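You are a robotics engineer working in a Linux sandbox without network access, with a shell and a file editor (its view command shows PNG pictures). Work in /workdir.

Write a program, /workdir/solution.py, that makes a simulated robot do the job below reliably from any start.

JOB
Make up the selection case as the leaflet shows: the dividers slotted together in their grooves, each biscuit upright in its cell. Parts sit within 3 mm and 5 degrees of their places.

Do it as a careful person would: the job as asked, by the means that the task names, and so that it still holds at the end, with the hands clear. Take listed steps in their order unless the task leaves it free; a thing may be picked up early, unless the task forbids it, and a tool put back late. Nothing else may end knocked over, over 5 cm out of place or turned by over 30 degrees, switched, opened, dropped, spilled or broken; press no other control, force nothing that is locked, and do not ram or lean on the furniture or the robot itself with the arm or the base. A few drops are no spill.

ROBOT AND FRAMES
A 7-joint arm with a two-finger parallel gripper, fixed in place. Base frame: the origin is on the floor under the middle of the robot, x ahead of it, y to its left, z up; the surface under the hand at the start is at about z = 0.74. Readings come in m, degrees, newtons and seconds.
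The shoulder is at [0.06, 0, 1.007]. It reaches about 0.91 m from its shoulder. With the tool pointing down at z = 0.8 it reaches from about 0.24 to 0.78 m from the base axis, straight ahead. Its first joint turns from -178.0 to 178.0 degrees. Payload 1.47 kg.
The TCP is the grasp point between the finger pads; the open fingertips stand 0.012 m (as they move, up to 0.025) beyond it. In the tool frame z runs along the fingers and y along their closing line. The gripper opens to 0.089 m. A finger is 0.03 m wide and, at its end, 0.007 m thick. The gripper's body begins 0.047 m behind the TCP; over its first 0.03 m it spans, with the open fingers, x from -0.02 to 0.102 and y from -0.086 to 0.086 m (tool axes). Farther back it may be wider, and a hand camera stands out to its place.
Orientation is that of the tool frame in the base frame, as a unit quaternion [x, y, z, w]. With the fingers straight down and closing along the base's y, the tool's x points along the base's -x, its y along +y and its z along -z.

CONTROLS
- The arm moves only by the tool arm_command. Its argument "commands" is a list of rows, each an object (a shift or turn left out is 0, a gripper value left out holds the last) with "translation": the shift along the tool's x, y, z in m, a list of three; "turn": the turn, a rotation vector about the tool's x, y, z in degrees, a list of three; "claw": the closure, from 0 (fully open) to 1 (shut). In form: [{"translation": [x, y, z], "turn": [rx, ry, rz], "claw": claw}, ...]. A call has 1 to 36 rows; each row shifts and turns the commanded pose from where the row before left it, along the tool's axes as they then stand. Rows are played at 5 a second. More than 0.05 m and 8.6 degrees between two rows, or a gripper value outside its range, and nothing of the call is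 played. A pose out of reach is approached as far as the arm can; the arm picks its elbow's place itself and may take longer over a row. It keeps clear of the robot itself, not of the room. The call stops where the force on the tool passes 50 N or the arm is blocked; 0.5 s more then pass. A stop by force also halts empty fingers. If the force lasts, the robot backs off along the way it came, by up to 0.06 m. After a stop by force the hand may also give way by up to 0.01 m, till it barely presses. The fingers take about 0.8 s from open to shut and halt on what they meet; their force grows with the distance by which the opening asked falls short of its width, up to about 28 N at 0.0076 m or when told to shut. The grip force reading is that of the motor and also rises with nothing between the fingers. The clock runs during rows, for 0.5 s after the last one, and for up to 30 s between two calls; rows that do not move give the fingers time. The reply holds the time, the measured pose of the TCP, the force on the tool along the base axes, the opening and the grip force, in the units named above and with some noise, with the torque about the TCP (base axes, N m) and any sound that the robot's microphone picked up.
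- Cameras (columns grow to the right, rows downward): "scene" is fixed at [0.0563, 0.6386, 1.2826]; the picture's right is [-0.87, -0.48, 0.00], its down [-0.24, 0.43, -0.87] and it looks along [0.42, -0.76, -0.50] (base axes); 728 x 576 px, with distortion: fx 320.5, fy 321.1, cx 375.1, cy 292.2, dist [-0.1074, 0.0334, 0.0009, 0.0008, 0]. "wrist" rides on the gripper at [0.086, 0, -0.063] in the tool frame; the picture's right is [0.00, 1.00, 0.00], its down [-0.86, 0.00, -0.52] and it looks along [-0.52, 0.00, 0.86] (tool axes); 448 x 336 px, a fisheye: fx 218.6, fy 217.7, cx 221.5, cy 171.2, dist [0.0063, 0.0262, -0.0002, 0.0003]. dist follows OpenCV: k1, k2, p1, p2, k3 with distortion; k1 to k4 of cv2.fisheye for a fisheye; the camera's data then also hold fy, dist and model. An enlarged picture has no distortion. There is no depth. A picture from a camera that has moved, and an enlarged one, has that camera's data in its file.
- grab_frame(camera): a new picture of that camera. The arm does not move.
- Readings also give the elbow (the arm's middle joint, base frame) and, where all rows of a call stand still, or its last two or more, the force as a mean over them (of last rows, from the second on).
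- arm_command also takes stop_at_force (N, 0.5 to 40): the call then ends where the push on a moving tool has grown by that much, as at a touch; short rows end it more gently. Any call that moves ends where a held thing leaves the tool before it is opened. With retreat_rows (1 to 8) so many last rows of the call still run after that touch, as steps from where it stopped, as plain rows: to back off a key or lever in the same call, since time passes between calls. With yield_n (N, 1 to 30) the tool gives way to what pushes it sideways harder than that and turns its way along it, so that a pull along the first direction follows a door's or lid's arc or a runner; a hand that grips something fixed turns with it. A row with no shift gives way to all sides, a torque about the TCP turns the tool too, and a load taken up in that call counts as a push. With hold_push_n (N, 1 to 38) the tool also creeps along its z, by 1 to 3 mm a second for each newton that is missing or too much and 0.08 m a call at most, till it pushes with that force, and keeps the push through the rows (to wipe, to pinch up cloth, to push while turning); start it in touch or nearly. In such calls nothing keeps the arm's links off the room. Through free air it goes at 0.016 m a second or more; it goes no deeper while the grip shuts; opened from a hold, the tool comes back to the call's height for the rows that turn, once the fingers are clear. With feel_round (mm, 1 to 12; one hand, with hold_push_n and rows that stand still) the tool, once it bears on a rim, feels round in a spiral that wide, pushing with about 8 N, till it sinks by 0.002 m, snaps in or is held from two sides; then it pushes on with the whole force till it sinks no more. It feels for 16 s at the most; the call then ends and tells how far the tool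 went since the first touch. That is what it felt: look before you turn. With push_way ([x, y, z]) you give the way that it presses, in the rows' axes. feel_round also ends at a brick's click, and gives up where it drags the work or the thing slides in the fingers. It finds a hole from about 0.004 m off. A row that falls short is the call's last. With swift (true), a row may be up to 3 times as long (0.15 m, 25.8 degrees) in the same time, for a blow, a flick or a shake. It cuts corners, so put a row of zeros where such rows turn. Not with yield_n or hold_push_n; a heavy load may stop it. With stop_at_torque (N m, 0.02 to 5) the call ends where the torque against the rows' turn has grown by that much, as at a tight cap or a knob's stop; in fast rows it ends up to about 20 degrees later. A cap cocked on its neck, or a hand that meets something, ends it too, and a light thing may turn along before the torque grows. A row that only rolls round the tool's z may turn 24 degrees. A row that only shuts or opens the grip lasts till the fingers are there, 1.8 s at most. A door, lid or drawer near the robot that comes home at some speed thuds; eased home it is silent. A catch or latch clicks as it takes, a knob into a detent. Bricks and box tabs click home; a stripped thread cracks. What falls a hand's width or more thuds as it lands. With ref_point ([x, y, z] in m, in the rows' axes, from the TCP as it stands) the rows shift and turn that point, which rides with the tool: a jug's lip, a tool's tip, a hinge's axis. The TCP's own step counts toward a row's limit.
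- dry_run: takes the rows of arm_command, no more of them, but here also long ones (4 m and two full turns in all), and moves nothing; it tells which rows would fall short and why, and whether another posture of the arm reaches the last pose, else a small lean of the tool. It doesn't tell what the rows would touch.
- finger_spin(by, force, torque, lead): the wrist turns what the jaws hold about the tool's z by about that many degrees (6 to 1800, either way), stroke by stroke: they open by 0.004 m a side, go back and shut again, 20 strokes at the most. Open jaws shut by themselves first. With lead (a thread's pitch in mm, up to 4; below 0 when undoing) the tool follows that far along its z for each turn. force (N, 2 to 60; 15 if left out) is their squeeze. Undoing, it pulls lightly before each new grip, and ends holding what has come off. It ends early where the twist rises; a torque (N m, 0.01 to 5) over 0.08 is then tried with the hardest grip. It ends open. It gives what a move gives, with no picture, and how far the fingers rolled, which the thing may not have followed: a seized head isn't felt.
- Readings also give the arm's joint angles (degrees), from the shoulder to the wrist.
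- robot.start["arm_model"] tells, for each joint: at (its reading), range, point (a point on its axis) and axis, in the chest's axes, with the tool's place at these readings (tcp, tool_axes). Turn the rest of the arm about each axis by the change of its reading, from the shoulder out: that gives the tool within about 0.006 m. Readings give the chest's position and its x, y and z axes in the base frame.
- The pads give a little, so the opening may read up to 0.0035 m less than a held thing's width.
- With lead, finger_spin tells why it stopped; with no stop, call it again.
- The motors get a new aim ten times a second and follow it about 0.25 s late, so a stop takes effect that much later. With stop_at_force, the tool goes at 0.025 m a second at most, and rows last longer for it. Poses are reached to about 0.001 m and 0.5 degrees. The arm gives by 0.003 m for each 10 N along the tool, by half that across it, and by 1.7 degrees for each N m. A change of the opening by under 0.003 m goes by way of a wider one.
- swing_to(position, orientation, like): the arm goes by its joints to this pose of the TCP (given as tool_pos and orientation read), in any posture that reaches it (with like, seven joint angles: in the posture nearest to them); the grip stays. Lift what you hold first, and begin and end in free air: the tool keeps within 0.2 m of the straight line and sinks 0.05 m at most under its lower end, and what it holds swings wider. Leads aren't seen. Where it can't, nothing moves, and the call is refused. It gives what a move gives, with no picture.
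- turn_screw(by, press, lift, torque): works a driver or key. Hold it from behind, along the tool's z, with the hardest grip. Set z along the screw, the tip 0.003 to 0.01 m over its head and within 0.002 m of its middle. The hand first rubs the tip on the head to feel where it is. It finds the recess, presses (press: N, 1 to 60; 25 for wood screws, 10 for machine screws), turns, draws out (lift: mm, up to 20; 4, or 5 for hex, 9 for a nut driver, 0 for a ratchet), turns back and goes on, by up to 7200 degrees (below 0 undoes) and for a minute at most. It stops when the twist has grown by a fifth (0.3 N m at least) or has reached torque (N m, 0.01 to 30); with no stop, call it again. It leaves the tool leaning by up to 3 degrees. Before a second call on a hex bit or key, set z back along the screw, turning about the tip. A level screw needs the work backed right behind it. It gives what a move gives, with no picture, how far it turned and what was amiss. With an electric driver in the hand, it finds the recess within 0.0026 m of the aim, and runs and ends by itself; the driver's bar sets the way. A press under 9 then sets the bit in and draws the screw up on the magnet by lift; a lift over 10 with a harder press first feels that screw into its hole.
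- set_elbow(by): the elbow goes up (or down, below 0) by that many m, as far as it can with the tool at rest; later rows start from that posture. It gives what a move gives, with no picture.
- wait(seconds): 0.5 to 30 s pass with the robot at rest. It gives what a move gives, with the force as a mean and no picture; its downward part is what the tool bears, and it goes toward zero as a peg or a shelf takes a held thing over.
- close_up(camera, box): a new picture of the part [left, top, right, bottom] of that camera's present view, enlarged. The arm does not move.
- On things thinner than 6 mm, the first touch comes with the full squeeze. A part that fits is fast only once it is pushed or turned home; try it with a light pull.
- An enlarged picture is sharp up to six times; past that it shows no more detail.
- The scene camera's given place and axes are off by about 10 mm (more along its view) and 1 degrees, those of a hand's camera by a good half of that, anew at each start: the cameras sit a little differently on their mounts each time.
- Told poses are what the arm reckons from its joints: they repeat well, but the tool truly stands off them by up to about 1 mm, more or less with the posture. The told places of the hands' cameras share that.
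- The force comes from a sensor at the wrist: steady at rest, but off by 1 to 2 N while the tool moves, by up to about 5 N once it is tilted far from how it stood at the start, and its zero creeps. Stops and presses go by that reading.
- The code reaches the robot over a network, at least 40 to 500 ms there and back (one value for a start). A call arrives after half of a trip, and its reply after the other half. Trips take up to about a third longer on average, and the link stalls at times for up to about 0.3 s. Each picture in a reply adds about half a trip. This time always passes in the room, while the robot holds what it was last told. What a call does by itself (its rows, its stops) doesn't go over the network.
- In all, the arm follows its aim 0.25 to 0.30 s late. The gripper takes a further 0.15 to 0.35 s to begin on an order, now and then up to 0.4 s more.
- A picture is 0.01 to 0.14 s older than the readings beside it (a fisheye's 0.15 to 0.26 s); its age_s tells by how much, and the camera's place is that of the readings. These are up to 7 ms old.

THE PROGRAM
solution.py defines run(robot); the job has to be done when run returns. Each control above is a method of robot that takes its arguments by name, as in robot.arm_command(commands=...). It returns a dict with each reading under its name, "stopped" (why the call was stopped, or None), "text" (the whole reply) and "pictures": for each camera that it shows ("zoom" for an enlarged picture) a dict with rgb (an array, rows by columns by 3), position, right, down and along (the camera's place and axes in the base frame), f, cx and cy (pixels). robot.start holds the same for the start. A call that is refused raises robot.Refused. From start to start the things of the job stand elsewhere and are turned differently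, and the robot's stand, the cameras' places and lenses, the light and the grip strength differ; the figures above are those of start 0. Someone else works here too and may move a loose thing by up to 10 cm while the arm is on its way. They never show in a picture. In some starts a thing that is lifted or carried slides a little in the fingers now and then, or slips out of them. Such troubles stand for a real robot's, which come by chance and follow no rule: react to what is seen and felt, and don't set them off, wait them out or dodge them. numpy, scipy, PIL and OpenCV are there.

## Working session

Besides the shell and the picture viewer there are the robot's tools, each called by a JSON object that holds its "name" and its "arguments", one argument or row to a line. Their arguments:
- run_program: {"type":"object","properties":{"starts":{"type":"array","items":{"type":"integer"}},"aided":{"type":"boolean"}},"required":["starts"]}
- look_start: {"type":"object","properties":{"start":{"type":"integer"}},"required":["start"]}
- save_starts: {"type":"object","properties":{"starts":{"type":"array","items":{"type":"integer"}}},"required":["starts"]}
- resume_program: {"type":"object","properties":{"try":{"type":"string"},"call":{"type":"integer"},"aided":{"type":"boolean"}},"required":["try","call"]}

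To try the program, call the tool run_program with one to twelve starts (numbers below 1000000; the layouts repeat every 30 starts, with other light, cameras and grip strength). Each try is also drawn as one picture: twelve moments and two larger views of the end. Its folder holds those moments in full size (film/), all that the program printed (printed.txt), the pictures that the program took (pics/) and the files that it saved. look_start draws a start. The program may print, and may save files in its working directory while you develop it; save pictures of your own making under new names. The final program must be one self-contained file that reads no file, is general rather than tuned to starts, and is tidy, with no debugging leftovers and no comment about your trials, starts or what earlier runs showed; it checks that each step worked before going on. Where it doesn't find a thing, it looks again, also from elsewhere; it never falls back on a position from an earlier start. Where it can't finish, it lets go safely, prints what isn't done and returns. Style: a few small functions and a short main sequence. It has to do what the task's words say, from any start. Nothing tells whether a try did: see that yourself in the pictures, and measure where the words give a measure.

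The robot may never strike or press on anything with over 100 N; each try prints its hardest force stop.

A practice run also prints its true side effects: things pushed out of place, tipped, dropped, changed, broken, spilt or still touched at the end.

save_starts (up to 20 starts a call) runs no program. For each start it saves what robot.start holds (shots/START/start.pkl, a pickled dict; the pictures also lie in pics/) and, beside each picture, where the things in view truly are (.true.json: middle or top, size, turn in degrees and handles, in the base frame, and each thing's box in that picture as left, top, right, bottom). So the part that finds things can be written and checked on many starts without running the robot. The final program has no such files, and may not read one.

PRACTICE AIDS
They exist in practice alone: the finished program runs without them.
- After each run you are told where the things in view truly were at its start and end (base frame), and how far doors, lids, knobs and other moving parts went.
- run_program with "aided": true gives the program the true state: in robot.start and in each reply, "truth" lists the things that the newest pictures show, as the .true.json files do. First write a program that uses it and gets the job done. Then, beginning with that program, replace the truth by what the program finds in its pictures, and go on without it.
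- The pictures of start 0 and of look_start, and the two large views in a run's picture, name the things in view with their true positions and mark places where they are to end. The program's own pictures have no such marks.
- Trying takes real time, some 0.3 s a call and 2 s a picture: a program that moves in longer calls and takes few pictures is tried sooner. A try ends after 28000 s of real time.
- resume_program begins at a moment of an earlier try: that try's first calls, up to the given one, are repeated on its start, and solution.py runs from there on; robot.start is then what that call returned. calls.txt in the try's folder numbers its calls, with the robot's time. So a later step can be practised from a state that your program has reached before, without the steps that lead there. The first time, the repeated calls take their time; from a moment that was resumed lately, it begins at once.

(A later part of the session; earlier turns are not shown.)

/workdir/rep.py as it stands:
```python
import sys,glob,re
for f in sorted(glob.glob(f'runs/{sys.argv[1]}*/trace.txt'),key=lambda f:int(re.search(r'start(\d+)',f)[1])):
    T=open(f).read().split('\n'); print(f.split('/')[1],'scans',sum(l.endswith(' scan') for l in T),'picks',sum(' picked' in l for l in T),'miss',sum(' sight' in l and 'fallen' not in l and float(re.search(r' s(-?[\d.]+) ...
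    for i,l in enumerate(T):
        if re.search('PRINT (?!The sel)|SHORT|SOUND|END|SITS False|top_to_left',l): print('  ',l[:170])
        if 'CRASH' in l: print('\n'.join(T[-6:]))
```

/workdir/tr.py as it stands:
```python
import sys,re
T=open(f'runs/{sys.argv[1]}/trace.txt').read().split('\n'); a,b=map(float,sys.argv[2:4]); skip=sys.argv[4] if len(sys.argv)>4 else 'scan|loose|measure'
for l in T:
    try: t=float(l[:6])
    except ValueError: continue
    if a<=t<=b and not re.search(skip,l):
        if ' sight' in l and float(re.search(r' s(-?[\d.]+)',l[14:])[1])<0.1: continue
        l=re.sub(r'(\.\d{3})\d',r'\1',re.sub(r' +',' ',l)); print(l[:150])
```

{"name": "run_program", "arguments": {
  "starts": [61,63,65,67,68,69,70,78],
  "aided": true
}}

```text
start 61: the program ran to its end; ended at 544 s after 306 calls; force stops 0; side effects: none; picture: runs/031_start61/film.png
truly, at the start (base frame, m): selection case middle [0.594, 0.262, 0.755], turned -94.0 degrees; cream divider middle [0.533, 0.494, 0.76], turned -97.0 degrees; cream divider middle [0.572, 0.489, 0.76], turned -97.0 degrees; black divider middle [0.612, 0.484, 0.76], turned -97.0 degrees; black divider middle [0.652, 0.48, 0.76], turned -97.0 degrees; iced gem middle [0.428, 0.309, 0.754], turned 7.0 degrees; chocolate cup middle [0.356, 0.217, 0.754], turned -145.0 degrees; pistachio macaron middle [0.508, 0.075, 0.757], turned 169.0 degrees; jam drop middle [0.587, -0.146, 0.754], turned -158.0 degrees; lemon round middle [0.729, -0.124, 0.754], turned 49.0 degrees; jam drop middle [0.374, 0.059, 0.754], turned -135.0 degrees; pistachio macaron middle [0.764, -0.036, 0.754], turned 180.0 degrees; chocolate cup middle [0.434, -0.073, 0.754], turned -74.0 degrees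; iced gem middle [0.607, 0.052, 0.757], turned 152.0 degrees; baking tray middle [0.593, -0.002, 0.744], turned -90.0 degrees
truly, at the end (base frame, m): selection case middle [0.593, 0.262, 0.755], turned -94.0 degrees; cream divider middle [0.562, 0.264, 0.758], turned 86.0 degrees; cream divider middle [0.624, 0.26, 0.758], turned 86.0 degrees; black divider middle [0.591, 0.231, 0.758], turned 176.0 degrees; black divider middle [0.595, 0.293, 0.758], turned 176.0 degrees; iced gem middle [0.428, 0.309, 0.754], turned 7.0 degrees; chocolate cup middle [0.356, 0.217, 0.754], turned -145.0 degrees; pistachio macaron middle [0.508, 0.075, 0.757], turned 169.0 degrees; jam drop middle [0.587, -0.146, 0.754], turned -158.0 degrees; lemon round middle [0.729, -0.124, 0.754], turned 49.0 degrees; jam drop middle [0.374, 0.059, 0.754], turned -135.0 degrees; pistachio macaron middle [0.764, -0.036, 0.754], turned 180.0 degrees; chocolate cup middle [0.434, -0.073, 0.754], turned -74.0 degrees; iced gem middle [0.607, 0.052, 0.757], turned 152.0 degrees; baking tray middle [0.593, -0.002, 0.744], turned -90.0 degrees

start 63: the program ran to its end; ended at 1326 s after 868 calls; force stops 0; side effects: none; picture: runs/031_start63/film.png
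truly, at the start (base frame, m): selection case middle [0.52, 0.055, 0.755], turned -79.0 degrees; cream divider middle [0.585, 0.308, 0.76], turned -103.0 degrees; cream divider middle [0.624, 0.299, 0.76], turned -103.0 degrees; black divider middle [0.663, 0.29, 0.76], turned -103.0 degrees; black divider middle [0.702, 0.281, 0.76], turned -103.0 degrees; iced gem middle [0.594, -0.185, 0.757], turned 3.0 degrees; chocolate cup middle [0.52, -0.132, 0.757], turned 127.0 degrees; pistachio macaron middle [0.671, -0.114, 0.757], turned -133.0 degrees; jam drop middle [0.804, -0.248, 0.754], turned -8.0 degrees; lemon round middle [0.546, -0.256, 0.757], turned -115.0 degrees; jam drop middle [0.689, -0.026, 0.754], turned -131.0 degrees; pistachio macaron middle [0.575, -0.338, 0.754], turned 118.0 degrees; chocolate cup middle [0.365, -0.284, 0.754], turned 36.0 degrees; iced gem middle [0.397, -0.108, 0.754], turned 75.0 degrees; divider rack middle [0.643, 0.294, 0.748], turned -103.0 degrees; baking tray middle [0.593, -0.202, 0.744], turned -90.0 degrees
truly, at the end (base frame, m): selection case middle [0.52, 0.055, 0.755], turned -80.0 degrees; cream divider middle [0.49, 0.05, 0.758], turned 101.0 degrees; cream divider middle [0.551, 0.061, 0.758], turned -80.0 degrees; black divider middle [0.581, 0.207, 0.765], turned -130.0 degrees; black divider middle [0.515, 0.086, 0.758], turned -170.0 degrees; iced gem middle [0.594, -0.185, 0.757], turned 3.0 degrees; chocolate cup middle [0.52, -0.132, 0.757], turned 127.0 degrees; pistachio macaron middle [0.671, -0.114, 0.757], turned -133.0 degrees; jam drop middle [0.804, -0.248, 0.754], turned -8.0 degrees; lemon round middle [0.546, -0.256, 0.757], turned -115.0 degrees; jam drop middle [0.689, -0.026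, 0.754], turned -131.0 degrees; pistachio macaron middle [0.575, -0.338, 0.754], turned 118.0 degrees; chocolate cup middle [0.365, -0.284, 0.754], turned 36.0 degrees; iced gem middle [0.397, -0.108, 0.754], turned 75.0 degrees; baking tray middle [0.593, -0.202, 0.744], turned -90.0 degrees; selection leaflet middle [0.869, 0.041, 0.873], turned -88.0 degrees

start 65: the program ran to its end; ended at 754 s after 342 calls; force stops 0; side effects: none; picture: runs/031_start65/film.png
truly, at the start (base frame, m): selection case middle [0.596, 0.208, 0.755], turned -90.0 degrees; cream divider middle [0.468, 0.462, 0.76], turned -97.0 degrees; cream divider middle [0.508, 0.457, 0.76], turned -97.0 degrees; black divider middle [0.548, 0.453, 0.76], turned -97.0 degrees; black divider middle [0.588, 0.448, 0.76], turned -97.0 degrees; iced gem middle [0.439, 0.187, 0.754], turned 117.0 degrees; chocolate cup middle [0.331, 0.026, 0.754], turned 0.0 degrees; pistachio macaron middle [0.852, -0.17, 0.754], turned -107.0 degrees; jam drop middle [0.563, -0.135, 0.757], turned -44.0 degrees; lemon round middle [0.69, -0.106, 0.757], turned -84.0 degrees; jam drop middle [0.363, 0.123, 0.754], turned 131.0 degrees; pistachio macaron middle [0.669, 0.03, 0.757], turned 11.0 degrees; chocolate cup middle [0.521, -0.009, 0.757], turned 5.0 degrees; iced gem middle [0.419, -0.05, 0.754], turned 12.0 degrees; baking tray middle [0.594, -0.045, 0.744], turned -90.0 degrees
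truly, at the end (base frame, m): selection case middle [0.596, 0.208, 0.755], turned -90.0 degrees; cream divider middle [0.467, 0.469, 0.759], turned -97.0 degrees; cream divider middle [0.508, 0.457, 0.76], turned -97.0 degrees; black divider middle [0.548, 0.453, 0.76], turned -97.0 degrees; black divider middle [0.588, 0.448, 0.76], turned -97.0 degrees; iced gem middle [0.439, 0.187, 0.754], turned 117.0 degrees; chocolate cup middle [0.331, 0.026, 0.754], turned 0.0 degrees; pistachio macaron middle [0.852, -0.17, 0.754], turned -107.0 degrees; jam drop middle [0.563, -0.135, 0.757], turned -44.0 degrees; lemon round middle [0.69, -0.106, 0.757], turned -84.0 degrees; jam drop middle [0.363, 0.123, 0.754], turned 131.0 degrees; pistachio macaron middle [0.669, 0.03, 0.757], turned 11.0 degrees; chocolate cup middle [0.521, -0.009, 0.757], turned 5.0 degrees; iced gem middle [0.419, -0.05, 0.754], turned 12.0 degrees; baking tray middle [0.594, -0.045, 0.744], turned -90.0 degrees

start 67: the program ran to its end; ended at 503 s after 319 calls; force stops 0; side effects: none; picture: runs/031_start67/film.png
truly, at the start (base frame, m): selection case middle [0.63, 0.256, 0.755], turned -87.0 degrees; cream divider middle [0.422, 0.475, 0.76], turned -70.0 degrees; cream divider middle [0.459, 0.489, 0.76], turned -70.0 degrees; black divider middle [0.497, 0.503, 0.76], turned -70.0 degrees; black divider middle [0.534, 0.517, 0.76], turned -70.0 degrees; iced gem middle [0.527, 0.069, 0.757], turned 131.0 degrees; chocolate cup middle [0.343, 0.077, 0.754], turned 148.0 degrees; pistachio macaron middle [0.59, 0.002, 0.757], turned -96.0 degrees; jam drop middle [0.561, -0.077, 0.757], turned -150.0 degrees; lemon round middle [0.809, -0.048,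 0.754], turned 48.0 degrees; jam drop middle [0.407, -0.048, 0.754], turned -66.0 degrees; pistachio macaron middle [0.38, 0.184, 0.754], turned 172.0 degrees; chocolate cup middle [0.604, 0.062, 0.757], turned 90.0 degrees; iced gem middle [0.657, -0.038, 0.757], turned -98.0 degrees; divider rack middle [0.478, 0.496, 0.748], turned -70.0 degrees; fuse cap middle [0.528, 0.661, 0.751], turned 90.0 degrees
truly, at the end (base frame, m): selection case middle [0.629, 0.256, 0.755], turned -87.0 degrees; cream divider middle [0.598, 0.255, 0.758], turned -87.0 degrees; cream divider middle [0.66, 0.258, 0.758], turned -87.0 degrees; black divider middle [0.627, 0.287, 0.758], turned -177.0 degrees; black divider middle [0.63, 0.225, 0.758], turned 3.0 degrees; iced gem middle [0.527, 0.069, 0.757], turned 131.0 degrees; chocolate cup middle [0.343, 0.077, 0.754], turned 148.0 degrees; pistachio macaron middle [0.59, 0.002, 0.757], turned -96.0 degrees; jam drop middle [0.561, -0.077, 0.757], turned -150.0 degrees; lemon round middle [0.809, -0.048, 0.754], turned 48.0 degrees; jam drop middle [0.407, -0.048, 0.754], turned -66.0 degrees; pistachio macaron middle [0.38, 0.184, 0.754], turned 172.0 degrees; chocolate cup middle [0.604, 0.062, 0.757], turned 90.0 degrees; iced gem middle [0.657, -0.038, 0.757], turned -98.0 degrees; baking tray middle [0.593, -0.002, 0.744], turned -90.0 degrees

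start 68: the program ran to its end; ended at 859 s after 460 calls; force stops 0; side effects: none; picture: runs/031_start68/film.png
truly, at the start (base frame, m): selection case middle [0.499, 0.166, 0.755], turned -1.0 degrees; cream divider middle [0.572, 0.399, 0.76], turned -87.0 degrees; cream divider middle [0.612, 0.401, 0.76], turned -87.0 degrees; black divider middle [0.652, 0.402, 0.76], turned -87.0 degrees; black divider middle [0.692, 0.404, 0.76], turned -87.0 degrees; iced gem middle [0.361, -0.14, 0.754], turned 45.0 degrees; chocolate cup middle [0.576, -0.174, 0.757], turned -10.0 degrees; pistachio macaron middle [0.668, -0.053, 0.757], turned -175.0 degrees; jam drop middle [0.642, -0.179, 0.757], turned -66.0 degrees; lemon round middle [0.766, -0.235, 0.754], turned -168.0 degrees; jam drop middle [0.676, 0.105, 0.754], turned 20.0 degrees; pistachio macaron middle [0.552, -0.107, 0.757], turned 165.0 degrees; chocolate cup middle [0.44, -0.203, 0.754], turned 61.0 degrees; iced gem middle [0.817, -0.169, 0.754], turned -87.0 degrees; baking tray middle [0.593, -0.102, 0.744], turned -90.0 degrees
truly, at the end (base frame, m): selection case middle [0.499, 0.163, 0.755], turned -2.0 degrees; cream divider middle [0.5, 0.194, 0.758], turned 178.0 degrees; cream divider middle [0.499, 0.132, 0.758], turned 178.0 degrees; black divider middle [0.53, 0.162, 0.758], turned 88.0 degrees; black divider middle [0.55, 0.144, 0.772], turned -91.0 degrees; iced gem middle [0.361, -0.14, 0.754], turned 45.0 degrees; chocolate cup middle [0.576, -0.174, 0.757], turned -10.0 degrees; pistachio macaron middle [0.668, -0.053, 0.757], turned -175.0 degrees; jam drop middle [0.642, -0.179, 0.757], turned -66.0 degrees; lemon round middle [0.766, -0.235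, 0.754], turned -168.0 degrees; jam drop middle [0.676, 0.105, 0.754], turned 20.0 degrees; pistachio macaron middle [0.552, -0.107, 0.757], turned 165.0 degrees; chocolate cup middle [0.44, -0.203, 0.754], turned 61.0 degrees; iced gem middle [0.817, -0.169, 0.754], turned -87.0 degrees; baking tray middle [0.593, -0.102, 0.744], turned -90.0 degrees

start 69: the program ran to its end; ended at 571 s after 352 calls; force stops 0; side effects: none; picture: runs/031_start69/film.png
truly, at the start (base frame, m): selection case middle [0.596, 0.163, 0.755], turned -96.0 degrees; cream divider middle [0.497, 0.385, 0.76], turned -80.0 degrees; cream divider middle [0.537, 0.391, 0.76], turned -80.0 degrees; black divider middle [0.576, 0.398, 0.76], turned -80.0 degrees; black divider middle [0.616, 0.405, 0.76], turned -80.0 degrees; iced gem middle [0.592, -0.176, 0.757], turned 99.0 degrees; chocolate cup middle [0.314, -0.107, 0.754], turned 136.0 degrees; pistachio macaron middle [0.533, -0.183, 0.757], turned 80.0 degrees; jam drop middle [0.762, -0.122, 0.754], turned 81.0 degrees; lemon round middle [0.87, -0.127, 0.754], turned -36.0 degrees; jam drop middle [0.408, 0.099, 0.754], turned -31.0 degrees; pistachio macaron middle [0.566, -0.08, 0.757], turned 44.0 degrees; chocolate cup middle [0.382, -0.001, 0.754], turned 41.0 degrees; iced gem middle [0.666, -0.032, 0.757], turned 26.0 degrees
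truly, at the end (base frame, m): selection case middle [0.595, 0.161, 0.755], turned -96.0 degrees; cream divider middle [0.564, 0.165, 0.758], turned -96.0 degrees; cream divider middle [0.625, 0.158, 0.758], turned 84.0 degrees; black divider middle [0.598, 0.193, 0.758], turned -6.0 degrees; black divider middle [0.592, 0.131, 0.758], turned 174.0 degrees; iced gem middle [0.592, -0.176, 0.757], turned 99.0 degrees; chocolate cup middle [0.314, -0.107, 0.754], turned 136.0 degrees; pistachio macaron middle [0.533, -0.183, 0.757], turned 80.0 degrees; jam drop middle [0.762, -0.122, 0.754], turned 81.0 degrees; lemon round middle [0.87, -0.127, 0.754], turned -36.0 degrees; jam drop middle [0.408, 0.099, 0.754], turned -31.0 degrees; pistachio macaron middle [0.566, -0.08, 0.757], turned 44.0 degrees; chocolate cup middle [0.382, -0.001, 0.754], turned 41.0 degrees; iced gem middle [0.666, -0.032, 0.757], turned 26.0 degrees; baking tray middle [0.593, -0.102, 0.744], turned -90.0 degrees

start 70: the program ran to its end; ended at 515 s after 268 calls; force stops 0; side effects: none; picture: runs/031_start70/film.png
truly, at the start (base frame, m): selection case middle [0.592, 0.099, 0.755], turned 101.0 degrees; cream divider middle [0.487, 0.351, 0.76], turned -88.0 degrees; cream divider middle [0.527, 0.352, 0.76], turned -88.0 degrees; black divider middle [0.567, 0.354, 0.76], turned -88.0 degrees; black divider middle [0.607, 0.355, 0.76], turned -88.0 degrees; iced gem middle [0.718, -0.212, 0.757], turned -40.0 degrees; chocolate cup middle [0.763, 0.074, 0.754], turned -22.0 degrees; pistachio macaron middle [0.631, -0.108, 0.757], turned 44.0 degrees; jam drop middle [0.615, -0.288, 0.754], turned 171.0 degrees; lemon round middle [0.421, -0.158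, 0.754], turned -13.0 degrees; jam drop middle [0.901, -0.215, 0.754], turned -26.0 degrees; pistachio macaron middle [0.446, -0.26, 0.754], turned 57.0 degrees; chocolate cup middle [0.401, -0.008, 0.754], turned 121.0 degrees; iced gem middle [0.547, -0.104, 0.757], turned 50.0 degrees; baking tray middle [0.643, -0.152, 0.744], turned -90.0 degrees
truly, at the end (base frame, m): selection case middle [0.592, 0.099, 0.755], turned 101.0 degrees; cream divider middle [0.622, 0.105, 0.758], turned 101.0 degrees; cream divider middle [0.561, 0.093, 0.758], turned -79.0 degrees; black divider middle [0.597, 0.069, 0.758], turned -169.0 degrees; black divider middle [0.586, 0.129, 0.758], turned -169.0 degrees; iced gem middle [0.718, -0.212, 0.757], turned -40.0 degrees; chocolate cup middle [0.763, 0.074, 0.754], turned -22.0 degrees; pistachio macaron middle [0.631, -0.108, 0.757], turned 44.0 degrees; jam drop middle [0.615, -0.288, 0.754], turned 171.0 degrees; lemon round middle [0.421, -0.158, 0.754], turned -13.0 degrees; jam drop middle [0.901, -0.215, 0.754], turned -26.0 degrees; pistachio macaron middle [0.446, -0.26, 0.754], turned 57.0 degrees; chocolate cup middle [0.401, -0.008, 0.754], turned 121.0 degrees; iced gem middle [0.547, -0.104, 0.757], turned 50.0 degrees; baking tray middle [0.643, -0.152, 0.744], turned -90.0 degrees

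start 78: the program ran to its end; ended at 1021 s after 510 calls; force stops 0; side effects: none; picture: runs/031_start78/film.png
truly, at the start (base frame, m): selection case middle [0.732, 0.205, 0.755], turned -2.0 degrees; cream divider middle [0.504, 0.419, 0.76], turned -61.0 degrees; cream divider middle [0.539, 0.438, 0.76], turned -61.0 degrees; black divider middle [0.574, 0.458, 0.76], turned -61.0 degrees; black divider middle [0.609, 0.477, 0.76], turned -61.0 degrees; iced gem middle [0.67, -0.129, 0.757], turned 1.0 degrees; chocolate cup middle [0.687, 0.013, 0.757], turned -65.0 degrees; pistachio macaron middle [0.463, -0.1, 0.754], turned 55.0 degrees; jam drop middle [0.487, -0.185, 0.754], turned -81.0 degrees; lemon round middle [0.732, -0.055, 0.757], turned 64.0 degrees; jam drop middle [0.667, -0.187, 0.754], turned 81.0 degrees; pistachio macaron middle [0.451, 0.059, 0.754], turned 164.0 degrees; chocolate cup middle [0.466, 0.187, 0.754], turned -15.0 degrees; iced gem middle [0.766, 0.018, 0.757], turned 26.0 degrees
truly, at the end (base frame, m): selection case middle [0.732, 0.206, 0.755], turned -2.0 degrees; cream divider middle [0.733, 0.237, 0.758], turned 178.0 degrees; cream divider middle [0.732, 0.175, 0.758], turned -2.0 degrees; black divider middle [0.574, 0.458, 0.76], turned -61.0 degrees; black divider middle [0.681, 0.258, 0.772], turned 43.0 degrees; iced gem middle [0.67, -0.129, 0.757], turned 1.0 degrees; chocolate cup middle [0.687, 0.013, 0.757], turned -65.0 degrees; pistachio macaron middle [0.463, -0.1, 0.754], turned 55.0 degrees; jam drop middle [0.487, -0.185, 0.754], turned -81.0 degrees; lemon round middle [0.732, -0.055, 0.757], turned 64.0 degrees; jam drop middle [0.667, -0.187, 0.754], turned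 81.0 degrees; pistachio macaron middle [0.451, 0.059, 0.754], turned 164.0 degrees; chocolate cup middle [0.466, 0.187, 0.754], turned -15.0 degrees; iced gem middle [0.766, 0.018, 0.757], turned 26.0 degrees; baking tray middle [0.693, -0.052, 0.744], turned -90.0 degrees
```

```bash
cd /workdir; python3 rep.py 031 | grep -v -E 'injected|top_to_left' | cut -c1-130 | awk '!s[substr($0,11)]++ || /^0/'
```

```text
031_start61 scans 6 picks 12 miss 7
    543.3 END [0.2 0.2 0.2 0.2] tilt 0.0 cpu 35
031_start63 scans 27 picks 22 miss 34
    418.7 PRINT black divider for place (-0.5, 0): the hand cannot get there
   1314.2 PRINT Stopped: the biscuits cannot go in without the dividers
   1326.0 PRINT Not done: black divider for place (-0.5, 0)
   1326.0 END [ 0.7  0.8  0.6 62.4] tilt 0.0 cpu 120
031_start65 scans 15 picks 15 miss 14
    111.6 PRINT cream divider for place (0, 0.5): the hand cannot get there
    414.1 PRINT cream divider for place (0, 0.5): stopped in row 4: the held thing left the tool; the commanded pose is now the me
    753.8 PRINT Not done: cream divider for place (0, 0.5), cream divider for place (0, -0.5), black divider for place (0.5, 0), b
    753.8 END [255.4 276.  209.2 271.1] tilt 0.0 cpu 82
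031_start67 scans 7 picks 10 miss 3
    175.4   SITS False cream [ 3.8 11.3 -0.4] s0.19
    503.1 END [0.6 0.4 0.4 0.6] tilt 0.0 cpu 40
031_start68 scans 10 picks 11 miss 25
    107.0 PRINT cream divider for place (0, 0.5): stopped in row 13: the held thing left the tool; the commanded pose is now the m
    512.7   SITS False black [0.6 0.  5.9] s0.18
    522.2 PRINT black divider for place (0.5, 0): the fingers did not get hold of it
    557.9   SITS False black [-3.2 -0.3 13.6] s0.18
    850.9 PRINT black divider for place (-0.5, 0): it is not to be found within reach
    858.0 END [ 0.1  1.1  0.1 62. ] tilt 0.0 cpu 55
031_start69 scans 7 picks 9 miss 21
    570.7 END [0.8 0.9 1.2 0.9] tilt 0.0 cpu 41
031_start70 scans 6 picks 9 miss 6
    408.6 PRINT black divider for place (-0.5, 0): stopped in row 1: the held thing left the tool; the commanded pose is now the m
    514.6 END [0.6 0.4 0.4 1. ] tilt 0.0 cpu 36
031_start78 scans 14 picks 21 miss 31
    435.2 PRINT black divider for place (0.5, 0): the hand cannot get there
    468.1   SITS False fallen black [8.  5.5 1. ] s0.16
    606.2   SITS False fallen black [-1.1  6.2  0.9] s0.19
    762.4   SITS False fallen black [0.4 5.2 1.4] s0.51
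    918.2 PRINT REFUSED SWING
    958.1   SITS False fallen black [3.7 3.8 0.1] s0.22
   1020.2 PRINT Not done: black divider for place (0.5, 0), black divider for place (-0.5, 0)
   1020.2 END [  0.1   1.1 100.6  59.7] tilt 90.0 cpu 63
```

```bash
cd /workdir && for a in "65 60 165" "78 370 440" "63 330 470" "68 590 852"; do set -- $a; echo == $1; python3 tr.py 031_start$1 $2 $3 'loose|measure|scan|lower' | cut -c1-135 | head -32; done
```

```text
== 65
 81.0 sight 13 fallen cream [ 0.478 0.462 0.761 263.05 ] s0.42 err [-0.5 0.8 4.3] dyaw 0.1 tilt 90
 81.0 top_to_left [ 0.478 0.462 0.761 263.05 ] 0.42 {'tilt': 90, 'foot_top_z': [0.757, 0.761]}
 81.0 RESCUE
 110.0 picked [ 0.480 0.512 0.782 83.028 -0.419 0.217] 0.024 11.1
 111.6 PRINT cream divider for place (0, 0.5): the hand cannot get there
 111.6 SET_DOWN
 144.1 sight 18 cream [ 0.464 0.465 0.748 82.5 ] s0.11 err [-9.5 1.1 -9. ] dyaw -0.5 tilt 90
 144.1 sight 18 fallen cream [ 0.474 0.464 0.760 262.675 ] s0.39 err [0.4 0.3 3.2] dyaw -0.3 tilt 90
 144.1 top_to_left [ 0.474 0.464 0.760 262.675 ] 0.39 {'tilt': 90, 'foot_top_z': [0.757, 0.761]}
 144.1 RESCUE
 156.8 picked [ 0.474 0.463 0.781 82.705 -0.075 -0.086 ] 0.024 11.1
 158.4 PRINT cream divider for place (0, 0.5): the hand cannot get there
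 158.4 SET_DOWN
== 78
 372.8 picked [ 0.744 0.201 0.793 -86.272 -0.177 -0.480] 0.023 10.8
 382.1 SET_DOWN
 393.7 sight 52 fallen black [ 0.686 0.258 0.771 42.8 ] s0.13 err [0.6 1.2 1.3] dyaw -0.2 tilt 90
 396.1 sight 53 fallen black [ 0.690 0.261 0.771 42.85 ] s0.16 err [4.2 4.6 1.5] dyaw -0.2 tilt 90
 419.8 sight 59 fallen black [ 0.687 0.258 0.770 42.8 ] s0.23 err [1.1 1.4 0.9] dyaw -0.2 tilt 90
 419.8 top_to_left [ 0.687 0.258 0.770 42.8 ] 0.23 {'tilt': 90, 'foot_top_z': [0.77, 0.774]}
 419.8 SITS True fallen black [3.8 0.9 0.9] s0.23
 435.2 picked [ 0.681 0.265 0.788 42.239 0.501 -45.451] 0.003 25.0
 435.2 PRINT black divider for place (0.5, 0): the hand cannot get there
 435.2 SET_DOWN
== 63
 330.2 tri 59 black [ 0.515 0.086 0.746 190.4 ] s0.50 err [0.8 0.5 0.5] dyaw 0.4 tilt 0
 330.2 SITS True black [-0.6 -0.3 0.5] s0.50
 330.2 INSTALL ('black', -0.5, 0, 90, 0.746)
 333.5 sight 60 black [ 0.662 0.290 0.748 77.05 ] s0.51 err [0.8 0.9 0. ] dyaw 0.1 tilt 0
 335.3 tri 61 black [ 0.662 0.290 0.747 77.05 ] s0.51 err [ 0.8 0.9 -0.5] dyaw 0.1 tilt 0
 345.5 picked [ 0.662 0.291 0.779 76.925 0.161 0.018] 0.003 25.6
 349.0 DROPPED 3 ([0.576, 0.205, 0.766], -130.0, 97, [0.752, 0.779])
 349.0 PRINT black divider for place (-0.5, 0): injected drop
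 367.4 sight 67 black [ 0.551 -0.044 0.748 10.15 ] s0.18 err [ 36.1 -130.8 2. ] dyaw 0.1 tilt 0
 369.1 sight 68 black [ 0.552 -0.043 0.748 11.05 ] s0.13 err [ 37.3 -129.4 2. ] dyaw 1.1 tilt 0
 370.9 sight 69 black [ 0.547 -0.044 0.748 10.3 ] s0.18 err [ 32.1 -130.4 2. ] dyaw 0.3 tilt 0
 376.5 sight 71 black [ 0.480 -0.211 0.748 90.15 ] s0.17 err [ -34.5 -297.6 2. ] dyaw 80.1 tilt 0
 378.2 tri 72 black [ 0.48 -0.210 0.74 90.05 ] s0.11 err [ -35. -296.8 -6. ] dyaw 80.1 tilt 0
 380.1 sight 73 black [ 0.480 -0.214 0.748 90.45 ] s0.18 err [ -34.8 -300.9 2. ] dyaw 80.4 tilt 0
 381.8 tri 74 black [ 0.479 -0.214 0.74 90.4 ] s0.09 err [ -35.1 -300.1 -6. ] dyaw 80.4 tilt 0
 383.6 sight 75 black [ 0.480 -0.207 0.748 90.45 ] s0.20 err [ -34.8 -293.6 2. ] dyaw 80.4 tilt 0
 385.3 tri 76 black [ 0.479 -0.208 0.74 90.3 ] s0.11 err [ -35.5 -294.3 -6. ] dyaw 80.3 tilt 0
 406.3 sight 81 fallen black [ 0.576 0.205 0.765 49.525 ] s0.36 err [ 0.2 -0. 13.7] dyaw -0.5 tilt 97
 406.3 top_to_left [ 0.576 0.205 0.765 49.525 ] 0.36 {'tilt': 97, 'foot_top_z': [0.752, 0.779]}
 406.3 RESCUE
 417.3 picked [ 0.576 0.205 0.787 49.541 -0.312 0.144 ] 0.024 13.3
 418.7 PRINT black divider for place (-0.5, 0): the hand cannot get there
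 418.7 SET_DOWN
 443.9 sight 86 black [ 0.433 0.036 0.748 -79.35 ] s0.30 err [-81.3 -49.4 2. ] dyaw -89.4 tilt 0
 445.5 sight 87 black [ 0.433 0.037 0.748 -79.85 ] s0.29 err [-81.6 -48.7 2. ] dyaw -89.9 tilt 0
 445.5 sight 87 fallen black [ 0.443 0.039 0.768 -79.6 ] s0.13 err [-71.8 -46.7 22.3] dyaw -89.6 tilt 0
 447.2 sight 88 black [ 0.433 0.036 0.748 -79.3 ] s0.35 err [-81.7 -49.2 2. ] dyaw -89.3 tilt 0
 452.8 sight 89 black [ 0.61 -0.090 0.748 0. ] s0.34 err [ 95. -176.6 2. ] dyaw -10.0 tilt 0
 452.8 sight 89 fallen black [ 0.614 -0.103 0.744 0.3 ] s0.11 err [ 99.4 -189.5 -1.9] dyaw -9.7 tilt 0
 454.5 tri 90 black [ 0.610 -0.090 0.74 0. ] s0.09 err [ 95.3 -176.8 -6. ] dyaw -10.0 tilt 0
 458.4 sight 91 black [ 0.480 -0.211 0.748 -89.7 ] s0.17 err [ -34.6 -297.4 2. ] dyaw 80.3 tilt 0
 460.1 tri 92 black [ 0.479 -0.211 0.74 -89.9 ] s0.06 err [ -35.1 -297.8 -6. ] dyaw 80.1 tilt 0
== 68
 593.1 sight 84 black [ 0.453 0.214 0.77 43.2 ] s0.47 err [0.1 0.7 0. ] dyaw 0.2 tilt 0
 595.6 tri 85 black [ 0.453 0.214 0.770 43.2 ] s0.47 err [0.1 0.6 0.4] dyaw 0.2 tilt 0
 595.6 SITS True black [ 0.3 -1.3 0.4] s0.47
 606.2 picked [ 0.453 0.215 0.802 43.071 -0.404 -0.087 ] 0.003 23.0
 660.2 sight 88 black [ 0.530 0.163 0.746 88.1 ] s0.51 err [0.4 1.3 0. ] dyaw 0.1 tilt 0
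 660.2 sight 88 fallen black [ 0.522 0.164 0.74 268.225 ] s0.13 err [-7.9 2.4 -6. ] dyaw 0.2 tilt 0
 662.6 tri 89 black [ 0.530 0.163 0.746 88.1 ] s0.50 err [0.4 1.3 0.9] dyaw 0.1 tilt 0
 662.6 SITS True black [ 1.2 -0.3 0.9] s0.50
 662.6 INSTALL ('black', -0.5, 0, 90, 0.746)
 669.8 sight 91 black [ 0.559 -0.307 0.748 0.2 ] s0.18 err [ 9.7 -451. -22. ] dyaw -88.8 tilt 90
 672.4 tri 92 black [ 0.599 -0.307 0.74 0.4 ] s-0.10 err [ 49.2 -451.2 -30. ] dyaw -88.6 tilt 90
 698.0 sight 98 black [ 0.409 0.162 0.748 88.45 ] s0.26 err [-120.2 0.3 2. ] dyaw 0.4 tilt 0
 700.4 sight 99 black [ 0.409 0.163 0.748 88.15 ] s0.15 err [-120.2 1.1 2. ] dyaw 0.2 tilt 0
 711.2 sight 102 black [ 0.560 -0.307 0.748 0.25 ] s0.13 err [ 10.7 -451.3 -22. ] dyaw -88.8 tilt 90
 718.4 sight 104 black [ 0.480 -0.112 0.748 -90.1 ] s0.16 err [ -69.3 -256.2 -22. ] dyaw 0.9 tilt 90
 743.2 UNWIND [ 0.5 -0.1 1.02 90.12 14.95 -0.34] [-66.7, -2.4, 46.0, 110.2, 16.2, 77.1, -115.5]
 749.9 sight 110 black [ 0.48 -0.093 0.748 90.1 ] s0.15 err [ -70. -237.5 -22. ] dyaw 1.1 tilt 90
 752.4 sight 111 black [ 0.479 -0.089 0.748 89.9 ] s0.18 err [ -70.6 -233.5 -22. ] dyaw 0.9 tilt 90
 754.8 tri 112 black [ 0.479 -0.089 0.74 89.8 ] s0.12 err [ -70.8 -233.8 -30. ] dyaw 0.8 tilt 90
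 765.1 sight 115 black [ 0.610 0.005 0.748 -0.1 ] s0.21 err [ 60.6 -138.6 -22. ] dyaw -89.1 tilt 90
 767.5 tri 116 black [ 0.608 0.005 0.74 -0.1 ] s0.21 err [ 58. -138.3 -30. ] dyaw -89.1 tilt 90
 770.0 sight 117 black [ 0.607 0.010 0.748 -0. ] s0.25 err [ 57.4 -133.8 -22. ] dyaw -89.0 tilt 90
 772.4 tri 118 black [ 0.608 0.009 0.74 -0.05 ] s0.10 err [ 58.9 -134.3 -30. ] dyaw -89.1 tilt 90
 807.5 sight 125 black [0.600 0.010 0.748 0. ] s0.21 err [ 50.6 -133.3 -22. ] dyaw -89.0 tilt 90
 810.1 tri 126 black [0.601 0.010 0.74 0.6 ] s0.11 err [ 51.8 -133.8 -30. ] dyaw -88.4 tilt 90
 816.0 sight 128 black [ 0.647 -0.308 0.748 -0.1 ] s0.11 err [ 97.8 -452.2 -22. ] dyaw -89.1 tilt 90
 823.0 sight 130 black [ 0.478 -0.091 0.748 89.15 ] s0.18 err [ -71.4 -235.8 -22. ] dyaw 0.1 tilt 90
 825.4 tri 131 black [ 0.478 -0.091 0.74 89.15 ] s0.11 err [ -71.4 -235.1 -30. ] dyaw 0.1 tilt 90
 835.1 sight 133 black [ 0.510 0.264 0.748 -0.8 ] s0.17 err [-19.6 102.5 2. ] dyaw -88.8 tilt 0
 843.2 sight 135 black [ 0.765 -0.305 0.748 0.95 ] s0.26 err [ 215.8 -449. -22. ] dyaw -88.1 tilt 90
 845.5 tri 136 black [ 0.805 -0.307 0.74 0.1 ] s-0.10 err [ 255.3 -451.1 -30. ] dyaw -88.9 tilt 90
 850.9 PRINT black divider for place (-0.5, 0): it is not to be found within reach
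```

```bash
cd /workdir && python3 tr.py 031_start68 380 590 'measure|scan|lower' | cut -c1-330 | head -30; python3 tr.py 031_start68 680 700 'measure|scan|lower' | cut -c1-330; cat t_im.py
```

```text
 387.2 sight 57 black [ 0.691 0.404 0.748 -87.85 ] s0.44 err [-0.7 0.2 0. ] dyaw 0.2 tilt 0
 389.6 tri 58 black [ 0.691 0.404 0.747 -87.75 ] s0.42 err [-0.6 0.4 -0.3] dyaw 0.2 tilt 0
 401.9 picked [ 0.690 0.402 0.779 91.777 10.013 -2.920] 0.003 22.6
 407.1 DROPPED 8 ([0.547, 0.148, 0.772], -84.0, 90, [0.77, 0.774])
 407.1 PRINT black divider for place (0.5, 0): injected drop
 410.6 UNWIND [ 0.5 -0.1 1.02 88.81 9.91 -0.55] [-105.2, 31.8, 103.3, 111.2, -21.5, 77.1, -83.8]
 426.1 loose bla(0.65,0.40)0.54 bla(0.49,-0.09)0.41 bla(0.51,-0.30)0.40 bla(0.67,-0.30)0.32 falen (0.41,0.17)0.51 falen (0.55,0.16)0.29 falen (0.87,-0
 434.5 sight 64 black [ 0.409 0.165 0.748 88.85 ] s0.23 err [-137.7 17.1 -22. ] dyaw -7.1 tilt 90
 436.9 sight 65 black [ 0.409 0.165 0.748 88.7 ] s0.18 err [-137.4 17.6 -22. ] dyaw -7.3 tilt 90
 445.0 sight 67 black [ 0.651 0.403 0.748 -87.8 ] s0.52 err [-0.2 -0. 0. ] dyaw 0.2 tilt 0
 447.4 tri 68 black [ 0.651 0.403 0.748 -87.8 ] s0.51 err [-0.2 -0. 0.4] dyaw 0.2 tilt 0
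 459.5 picked [ 0.650 0.403 0.780 92.188 0.023 -3.000] 0.003 22.9
 510.3 sight 71 black [ 0.530 0.165 0.746 88.4 ] s0.45 err [ 0.6 4.4 -6. ] dyaw 0.4 tilt 5
 512.7 tri 72 black [ 0.530 0.165 0.751 88.4 ] s0.18 err [ 0.4 4. -0.1] dyaw 0.4 tilt 5
 512.7 SITS False black [0.6 0. 5.9] s0.18
 522.2 PRINT black divider for place (0.5, 0): the fingers did not get hold of it
 535.1 loose bla(0.51,-0.30)0.45 bla(0.49,-0.11)0.34 bla(0.66,-0.30)0.33 bla(0.53,0.16)0.32 falen (0.41,0.16)0.49 falen (0.87,-0.30)0.27 falen (0.57,-
 546.4 sight 77 black [ 0.410 0.170 0.748 -91.75 ] s0.28 err [-119.8 9.3 -4. ] dyaw 0.2 tilt 5
 548.8 sight 78 black [ 0.410 0.169 0.748 -91.75 ] s0.24 err [-119.2 8.8 -4. ] dyaw 0.2 tilt 5
 551.1 sight 79 black [ 0.410 0.170 0.748 -91.6 ] s0.29 err [-119.4 9.8 -4. ] dyaw 0.4 tilt 5
 555.5 sight 80 black [ 0.530 0.160 0.748 88.35 ] s0.39 err [ 0.4 -0.5 -4. ] dyaw 0.4 tilt 5
 557.9 tri 81 black [ 0.530 0.161 0.759 88.35 ] s0.18 err [0.2 0.3 7.6] dyaw 0.4 tilt 5
 557.9 SITS False black [-3.2 -0.3 13.6] s0.18
 557.9 RESCUE
 571.0 picked [ 0.530 0.161 0.798 -91.782 -0. 0. ] 0.003 23.3
 580.5 SET_DOWN
 689.9 loose bla(0.52,-0.30)0.43 bla(0.49,-0.11)0.35 bla(0.67,-0.30)0.34 bla(0.60,0.01)0.31 falen (0.41,0.16)0.48 falen (0.87,-0.30)0.27 falen (0.66,0
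 698.0 sight 98 black [ 0.409 0.162 0.748 88.45 ] s0.26 err [-120.2 0.3 2. ] dyaw 0.4 tilt 0
from dev import *
ims=[]
for a in sys.argv[1:]:
    r,idx=a.split(':'); L=logs(r)[r]
    for i in idx.split(','):
        p=min(L,key=lambda p:abs(p['time']-float(i[1:]))) if i[0]=='t' else L[int(i)]
        im=bgr(p); cv2.putText(im,'%s %d t%d'%(r[-2:],p['i'],p['time']),(5,20),0,0.6,(0,0,255),2); ims.append(im)
while len(ims)%3: ims.append(ims[0]*0)
cv2.imwrite('/tmp/a.png',np.vstack([np.hstack(ims[i:i+3]) for i in range(0,len(ims),3)]))
```

```bash
cd /workdir && python3 t_im.py 031_start68:61,62,64,70,96,98; grep loose runs/031_start68/trace.txt | sed -n '5,9p' | sed 's/falen /F/g' | cut -c1-260
```

```text
 358.7 loose bla(0.69,0.40)0.54 bla(0.65,0.40)0.45 bla(0.51,-0.30)0.41 bla(0.67,-0.30)0.35 F(0.41,0.17)0.49 F(0.49,0.14)0.43 F(0.87,-0.30)0.25 F(0.66,0.32)0.25
 426.1 loose bla(0.65,0.40)0.54 bla(0.49,-0.09)0.41 bla(0.51,-0.30)0.40 bla(0.67,-0.30)0.32 F(0.41,0.17)0.51 F(0.55,0.16)0.29 F(0.87,-0.30)0.27 F(0.66,0.33)0.23
 535.1 loose bla(0.51,-0.30)0.45 bla(0.49,-0.11)0.34 bla(0.66,-0.30)0.33 bla(0.53,0.16)0.32 F(0.41,0.16)0.49 F(0.87,-0.30)0.27 F(0.57,-0.20)0.22 F(0.55,0.10)0.21
 689.9 loose bla(0.52,-0.30)0.43 bla(0.49,-0.11)0.35 bla(0.67,-0.30)0.34 bla(0.60,0.01)0.31 F(0.41,0.16)0.48 F(0.87,-0.30)0.27 F(0.66,0.33)0.21 F(0.49,0.09)0.19
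 745.4 loose bla(0.48,-0.11)0.40 bla(0.58,-0.21)0.33 bla(0.60,-0.00)0.30 bla(0.59,0.02)0.30 F(0.82,-0.28)0.22 F(0.64,0.48)0.18 F(0.65,0.60)0.18 F(0.70,0.60)0.16
```

View /tmp/a.png

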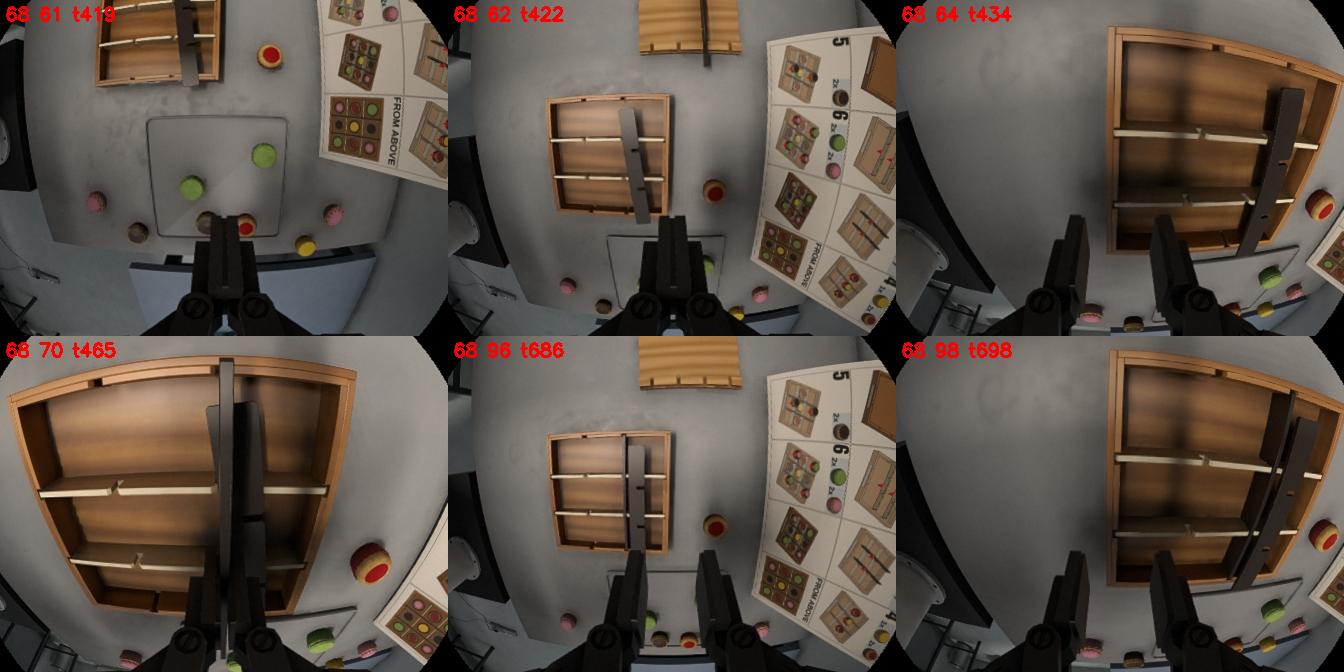

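```bash
cd /workdir && cat dev.py; echo ----; cat t_surv2.py | head -50; ls runs | cut -c1-3 | uniq -c | tr '\n' ' '
```

```text
import pickle,numpy as np,cv2,sys,time
from mont import mont
np.set_printoptions(suppress=True, linewidth=220, precision=2)
for f in ('p1_core.py','p2_see.py','p3_plan.py'):
    try: exec(compile(open(f).read(),f,'exec'))
    except FileNotFoundError: pass
def data():
    F=pickle.load(open('fish.pkl','rb')); M=pickle.load(open('mounts.pkl','rb'))
    for r in F:
        for p in F[r]: p['mount'],p['tint']=M[r]; p['run']=r[9:]
    return F
def V(p,cal=True): return View(p,p['pose'],p['width'],p['mount']*cal,p['tint'])
def place(t): return np.r_[t['centre'][:2],t['foot_top_z'][0],t['yaw']]
def true(p,name,near=None):
    near=p['pose'] if near is None else near
    return min((place(t) for t in p['truth'] if t['name']==name),key=lambda q:apart(q,near))
N={'selection case':'case','cream divider':'cream','black divider':'black','lemon round':'lemon','jam drop':'jam','chocolate cup':'chocolate','pistachio macaron':'pistachio','iced gem':'gem'}
def logs(*pre):
    import glob
    from lib import load
    out={}
    for q in pre:
        for d in sorted(glob.glob(f'runs/{q}*')):
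            r=d[5:]; out[r]=load(r)
            for i,p in enumerate(out[r]): p['mount'],p['tint']=out[r][-1]['mount'],out[r][-1]['tint']; p['run']=r; p['i']=i
    return out
def truths(p,kind): return [place(t) for t in p['truth'] if N.get(t['name'])==kind]
def scans(L):
    S=[p for p in L if p['tag'].endswith('scan')]; return [S[i:i+4] for i in range(0,len(S)-3,4)]
def bgr(p): return p['rgb'][...,::-1].copy()
def crop(p,c,R=30,k=3,pts=()):
    v=V(p); c=v.pixels(c).round().astype(int)
    im=cv2.resize(cv2.getRectSubPix(bgr(p),(2*R+1,2*R+1),(float(c[0]),float(c[1]))),None,fx=k,fy=k,interpolation=cv2.INTER_CUBIC)
    for q in (v.pixels(pts) if len(pts) else ()): cv2.circle(im,tuple(((q-c+R+0.5)*k-0.5).round().astype(int)),1,(255,0,0),-1)
    return im
----
from dev import *
import warnings; warnings.simplefilter('ignore')
R=sum((pickle.load(open(f'surv_{k}.pkl','rb')) for k in ('018','015')),[])
best={}; F={}
for x in R:
    k=x['kind'].split()[-1]; g=x['col'][...,1]
    x['dark']=np.nanmedian(np.nanmin(g,1) if k=='black' else np.nanmax(g,1))/np.nanmedian(x['side'].max(-1)); hit=False
    for t in x['T']:
        if N[t['name']]!=k: continue
        key=(x['run'],x['i'],tuple(t['centre'])); cls='fallen' if t['tilt']>45 else 'astray' if t['foot_top_z'][1]>0.774 else 'rack' if t['foot_top_z'][0]>0.747 else 'case'
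        best.setdefault(key,[k,cls,0,9,''])
        if (abs(relative(x['place'],place(t)))<[0.05,0.02]).all() and abs(wrap(t['yaw']-x['place'][3],180))<7:
            hit=True
            if x['score']>best[key][2]: best[key][2:]=x['score'],x['dark'],x['kind']
    if not hit and x['score']>0.2 and x['place'][0]<0.72: F.setdefault(x['kind'],[]).append((x['score'],x['dark']))
for k in STANDING:
    for cls in ('rack','astray','fallen'):
        o=np.array([v[2:4] for v in best.values() if v[:2]==[k,cls]]); print(k,cls,len(o),*np.percentile(o,[0,10,50,90,100],axis=0).T)
for k,o in F.items(): print('false',k,len(o),*np.percentile(o,[0,10,50,90,100],axis=0).T)
for key,v in best.items():
    if v[1]!='case' and v[2]<0.3: print(key,v)
      1 002       1 003       1 004       1 005       1 006       1 007       6 008       1 009      12 010       2 011      12 012       3 013      12 014       8 015       1 016       1 017       8 018       1 019       8 020       1 021       6 022      12 023      10 024       6 025       6 026       3 027       6 028       1 029       1 030       8 031 
```

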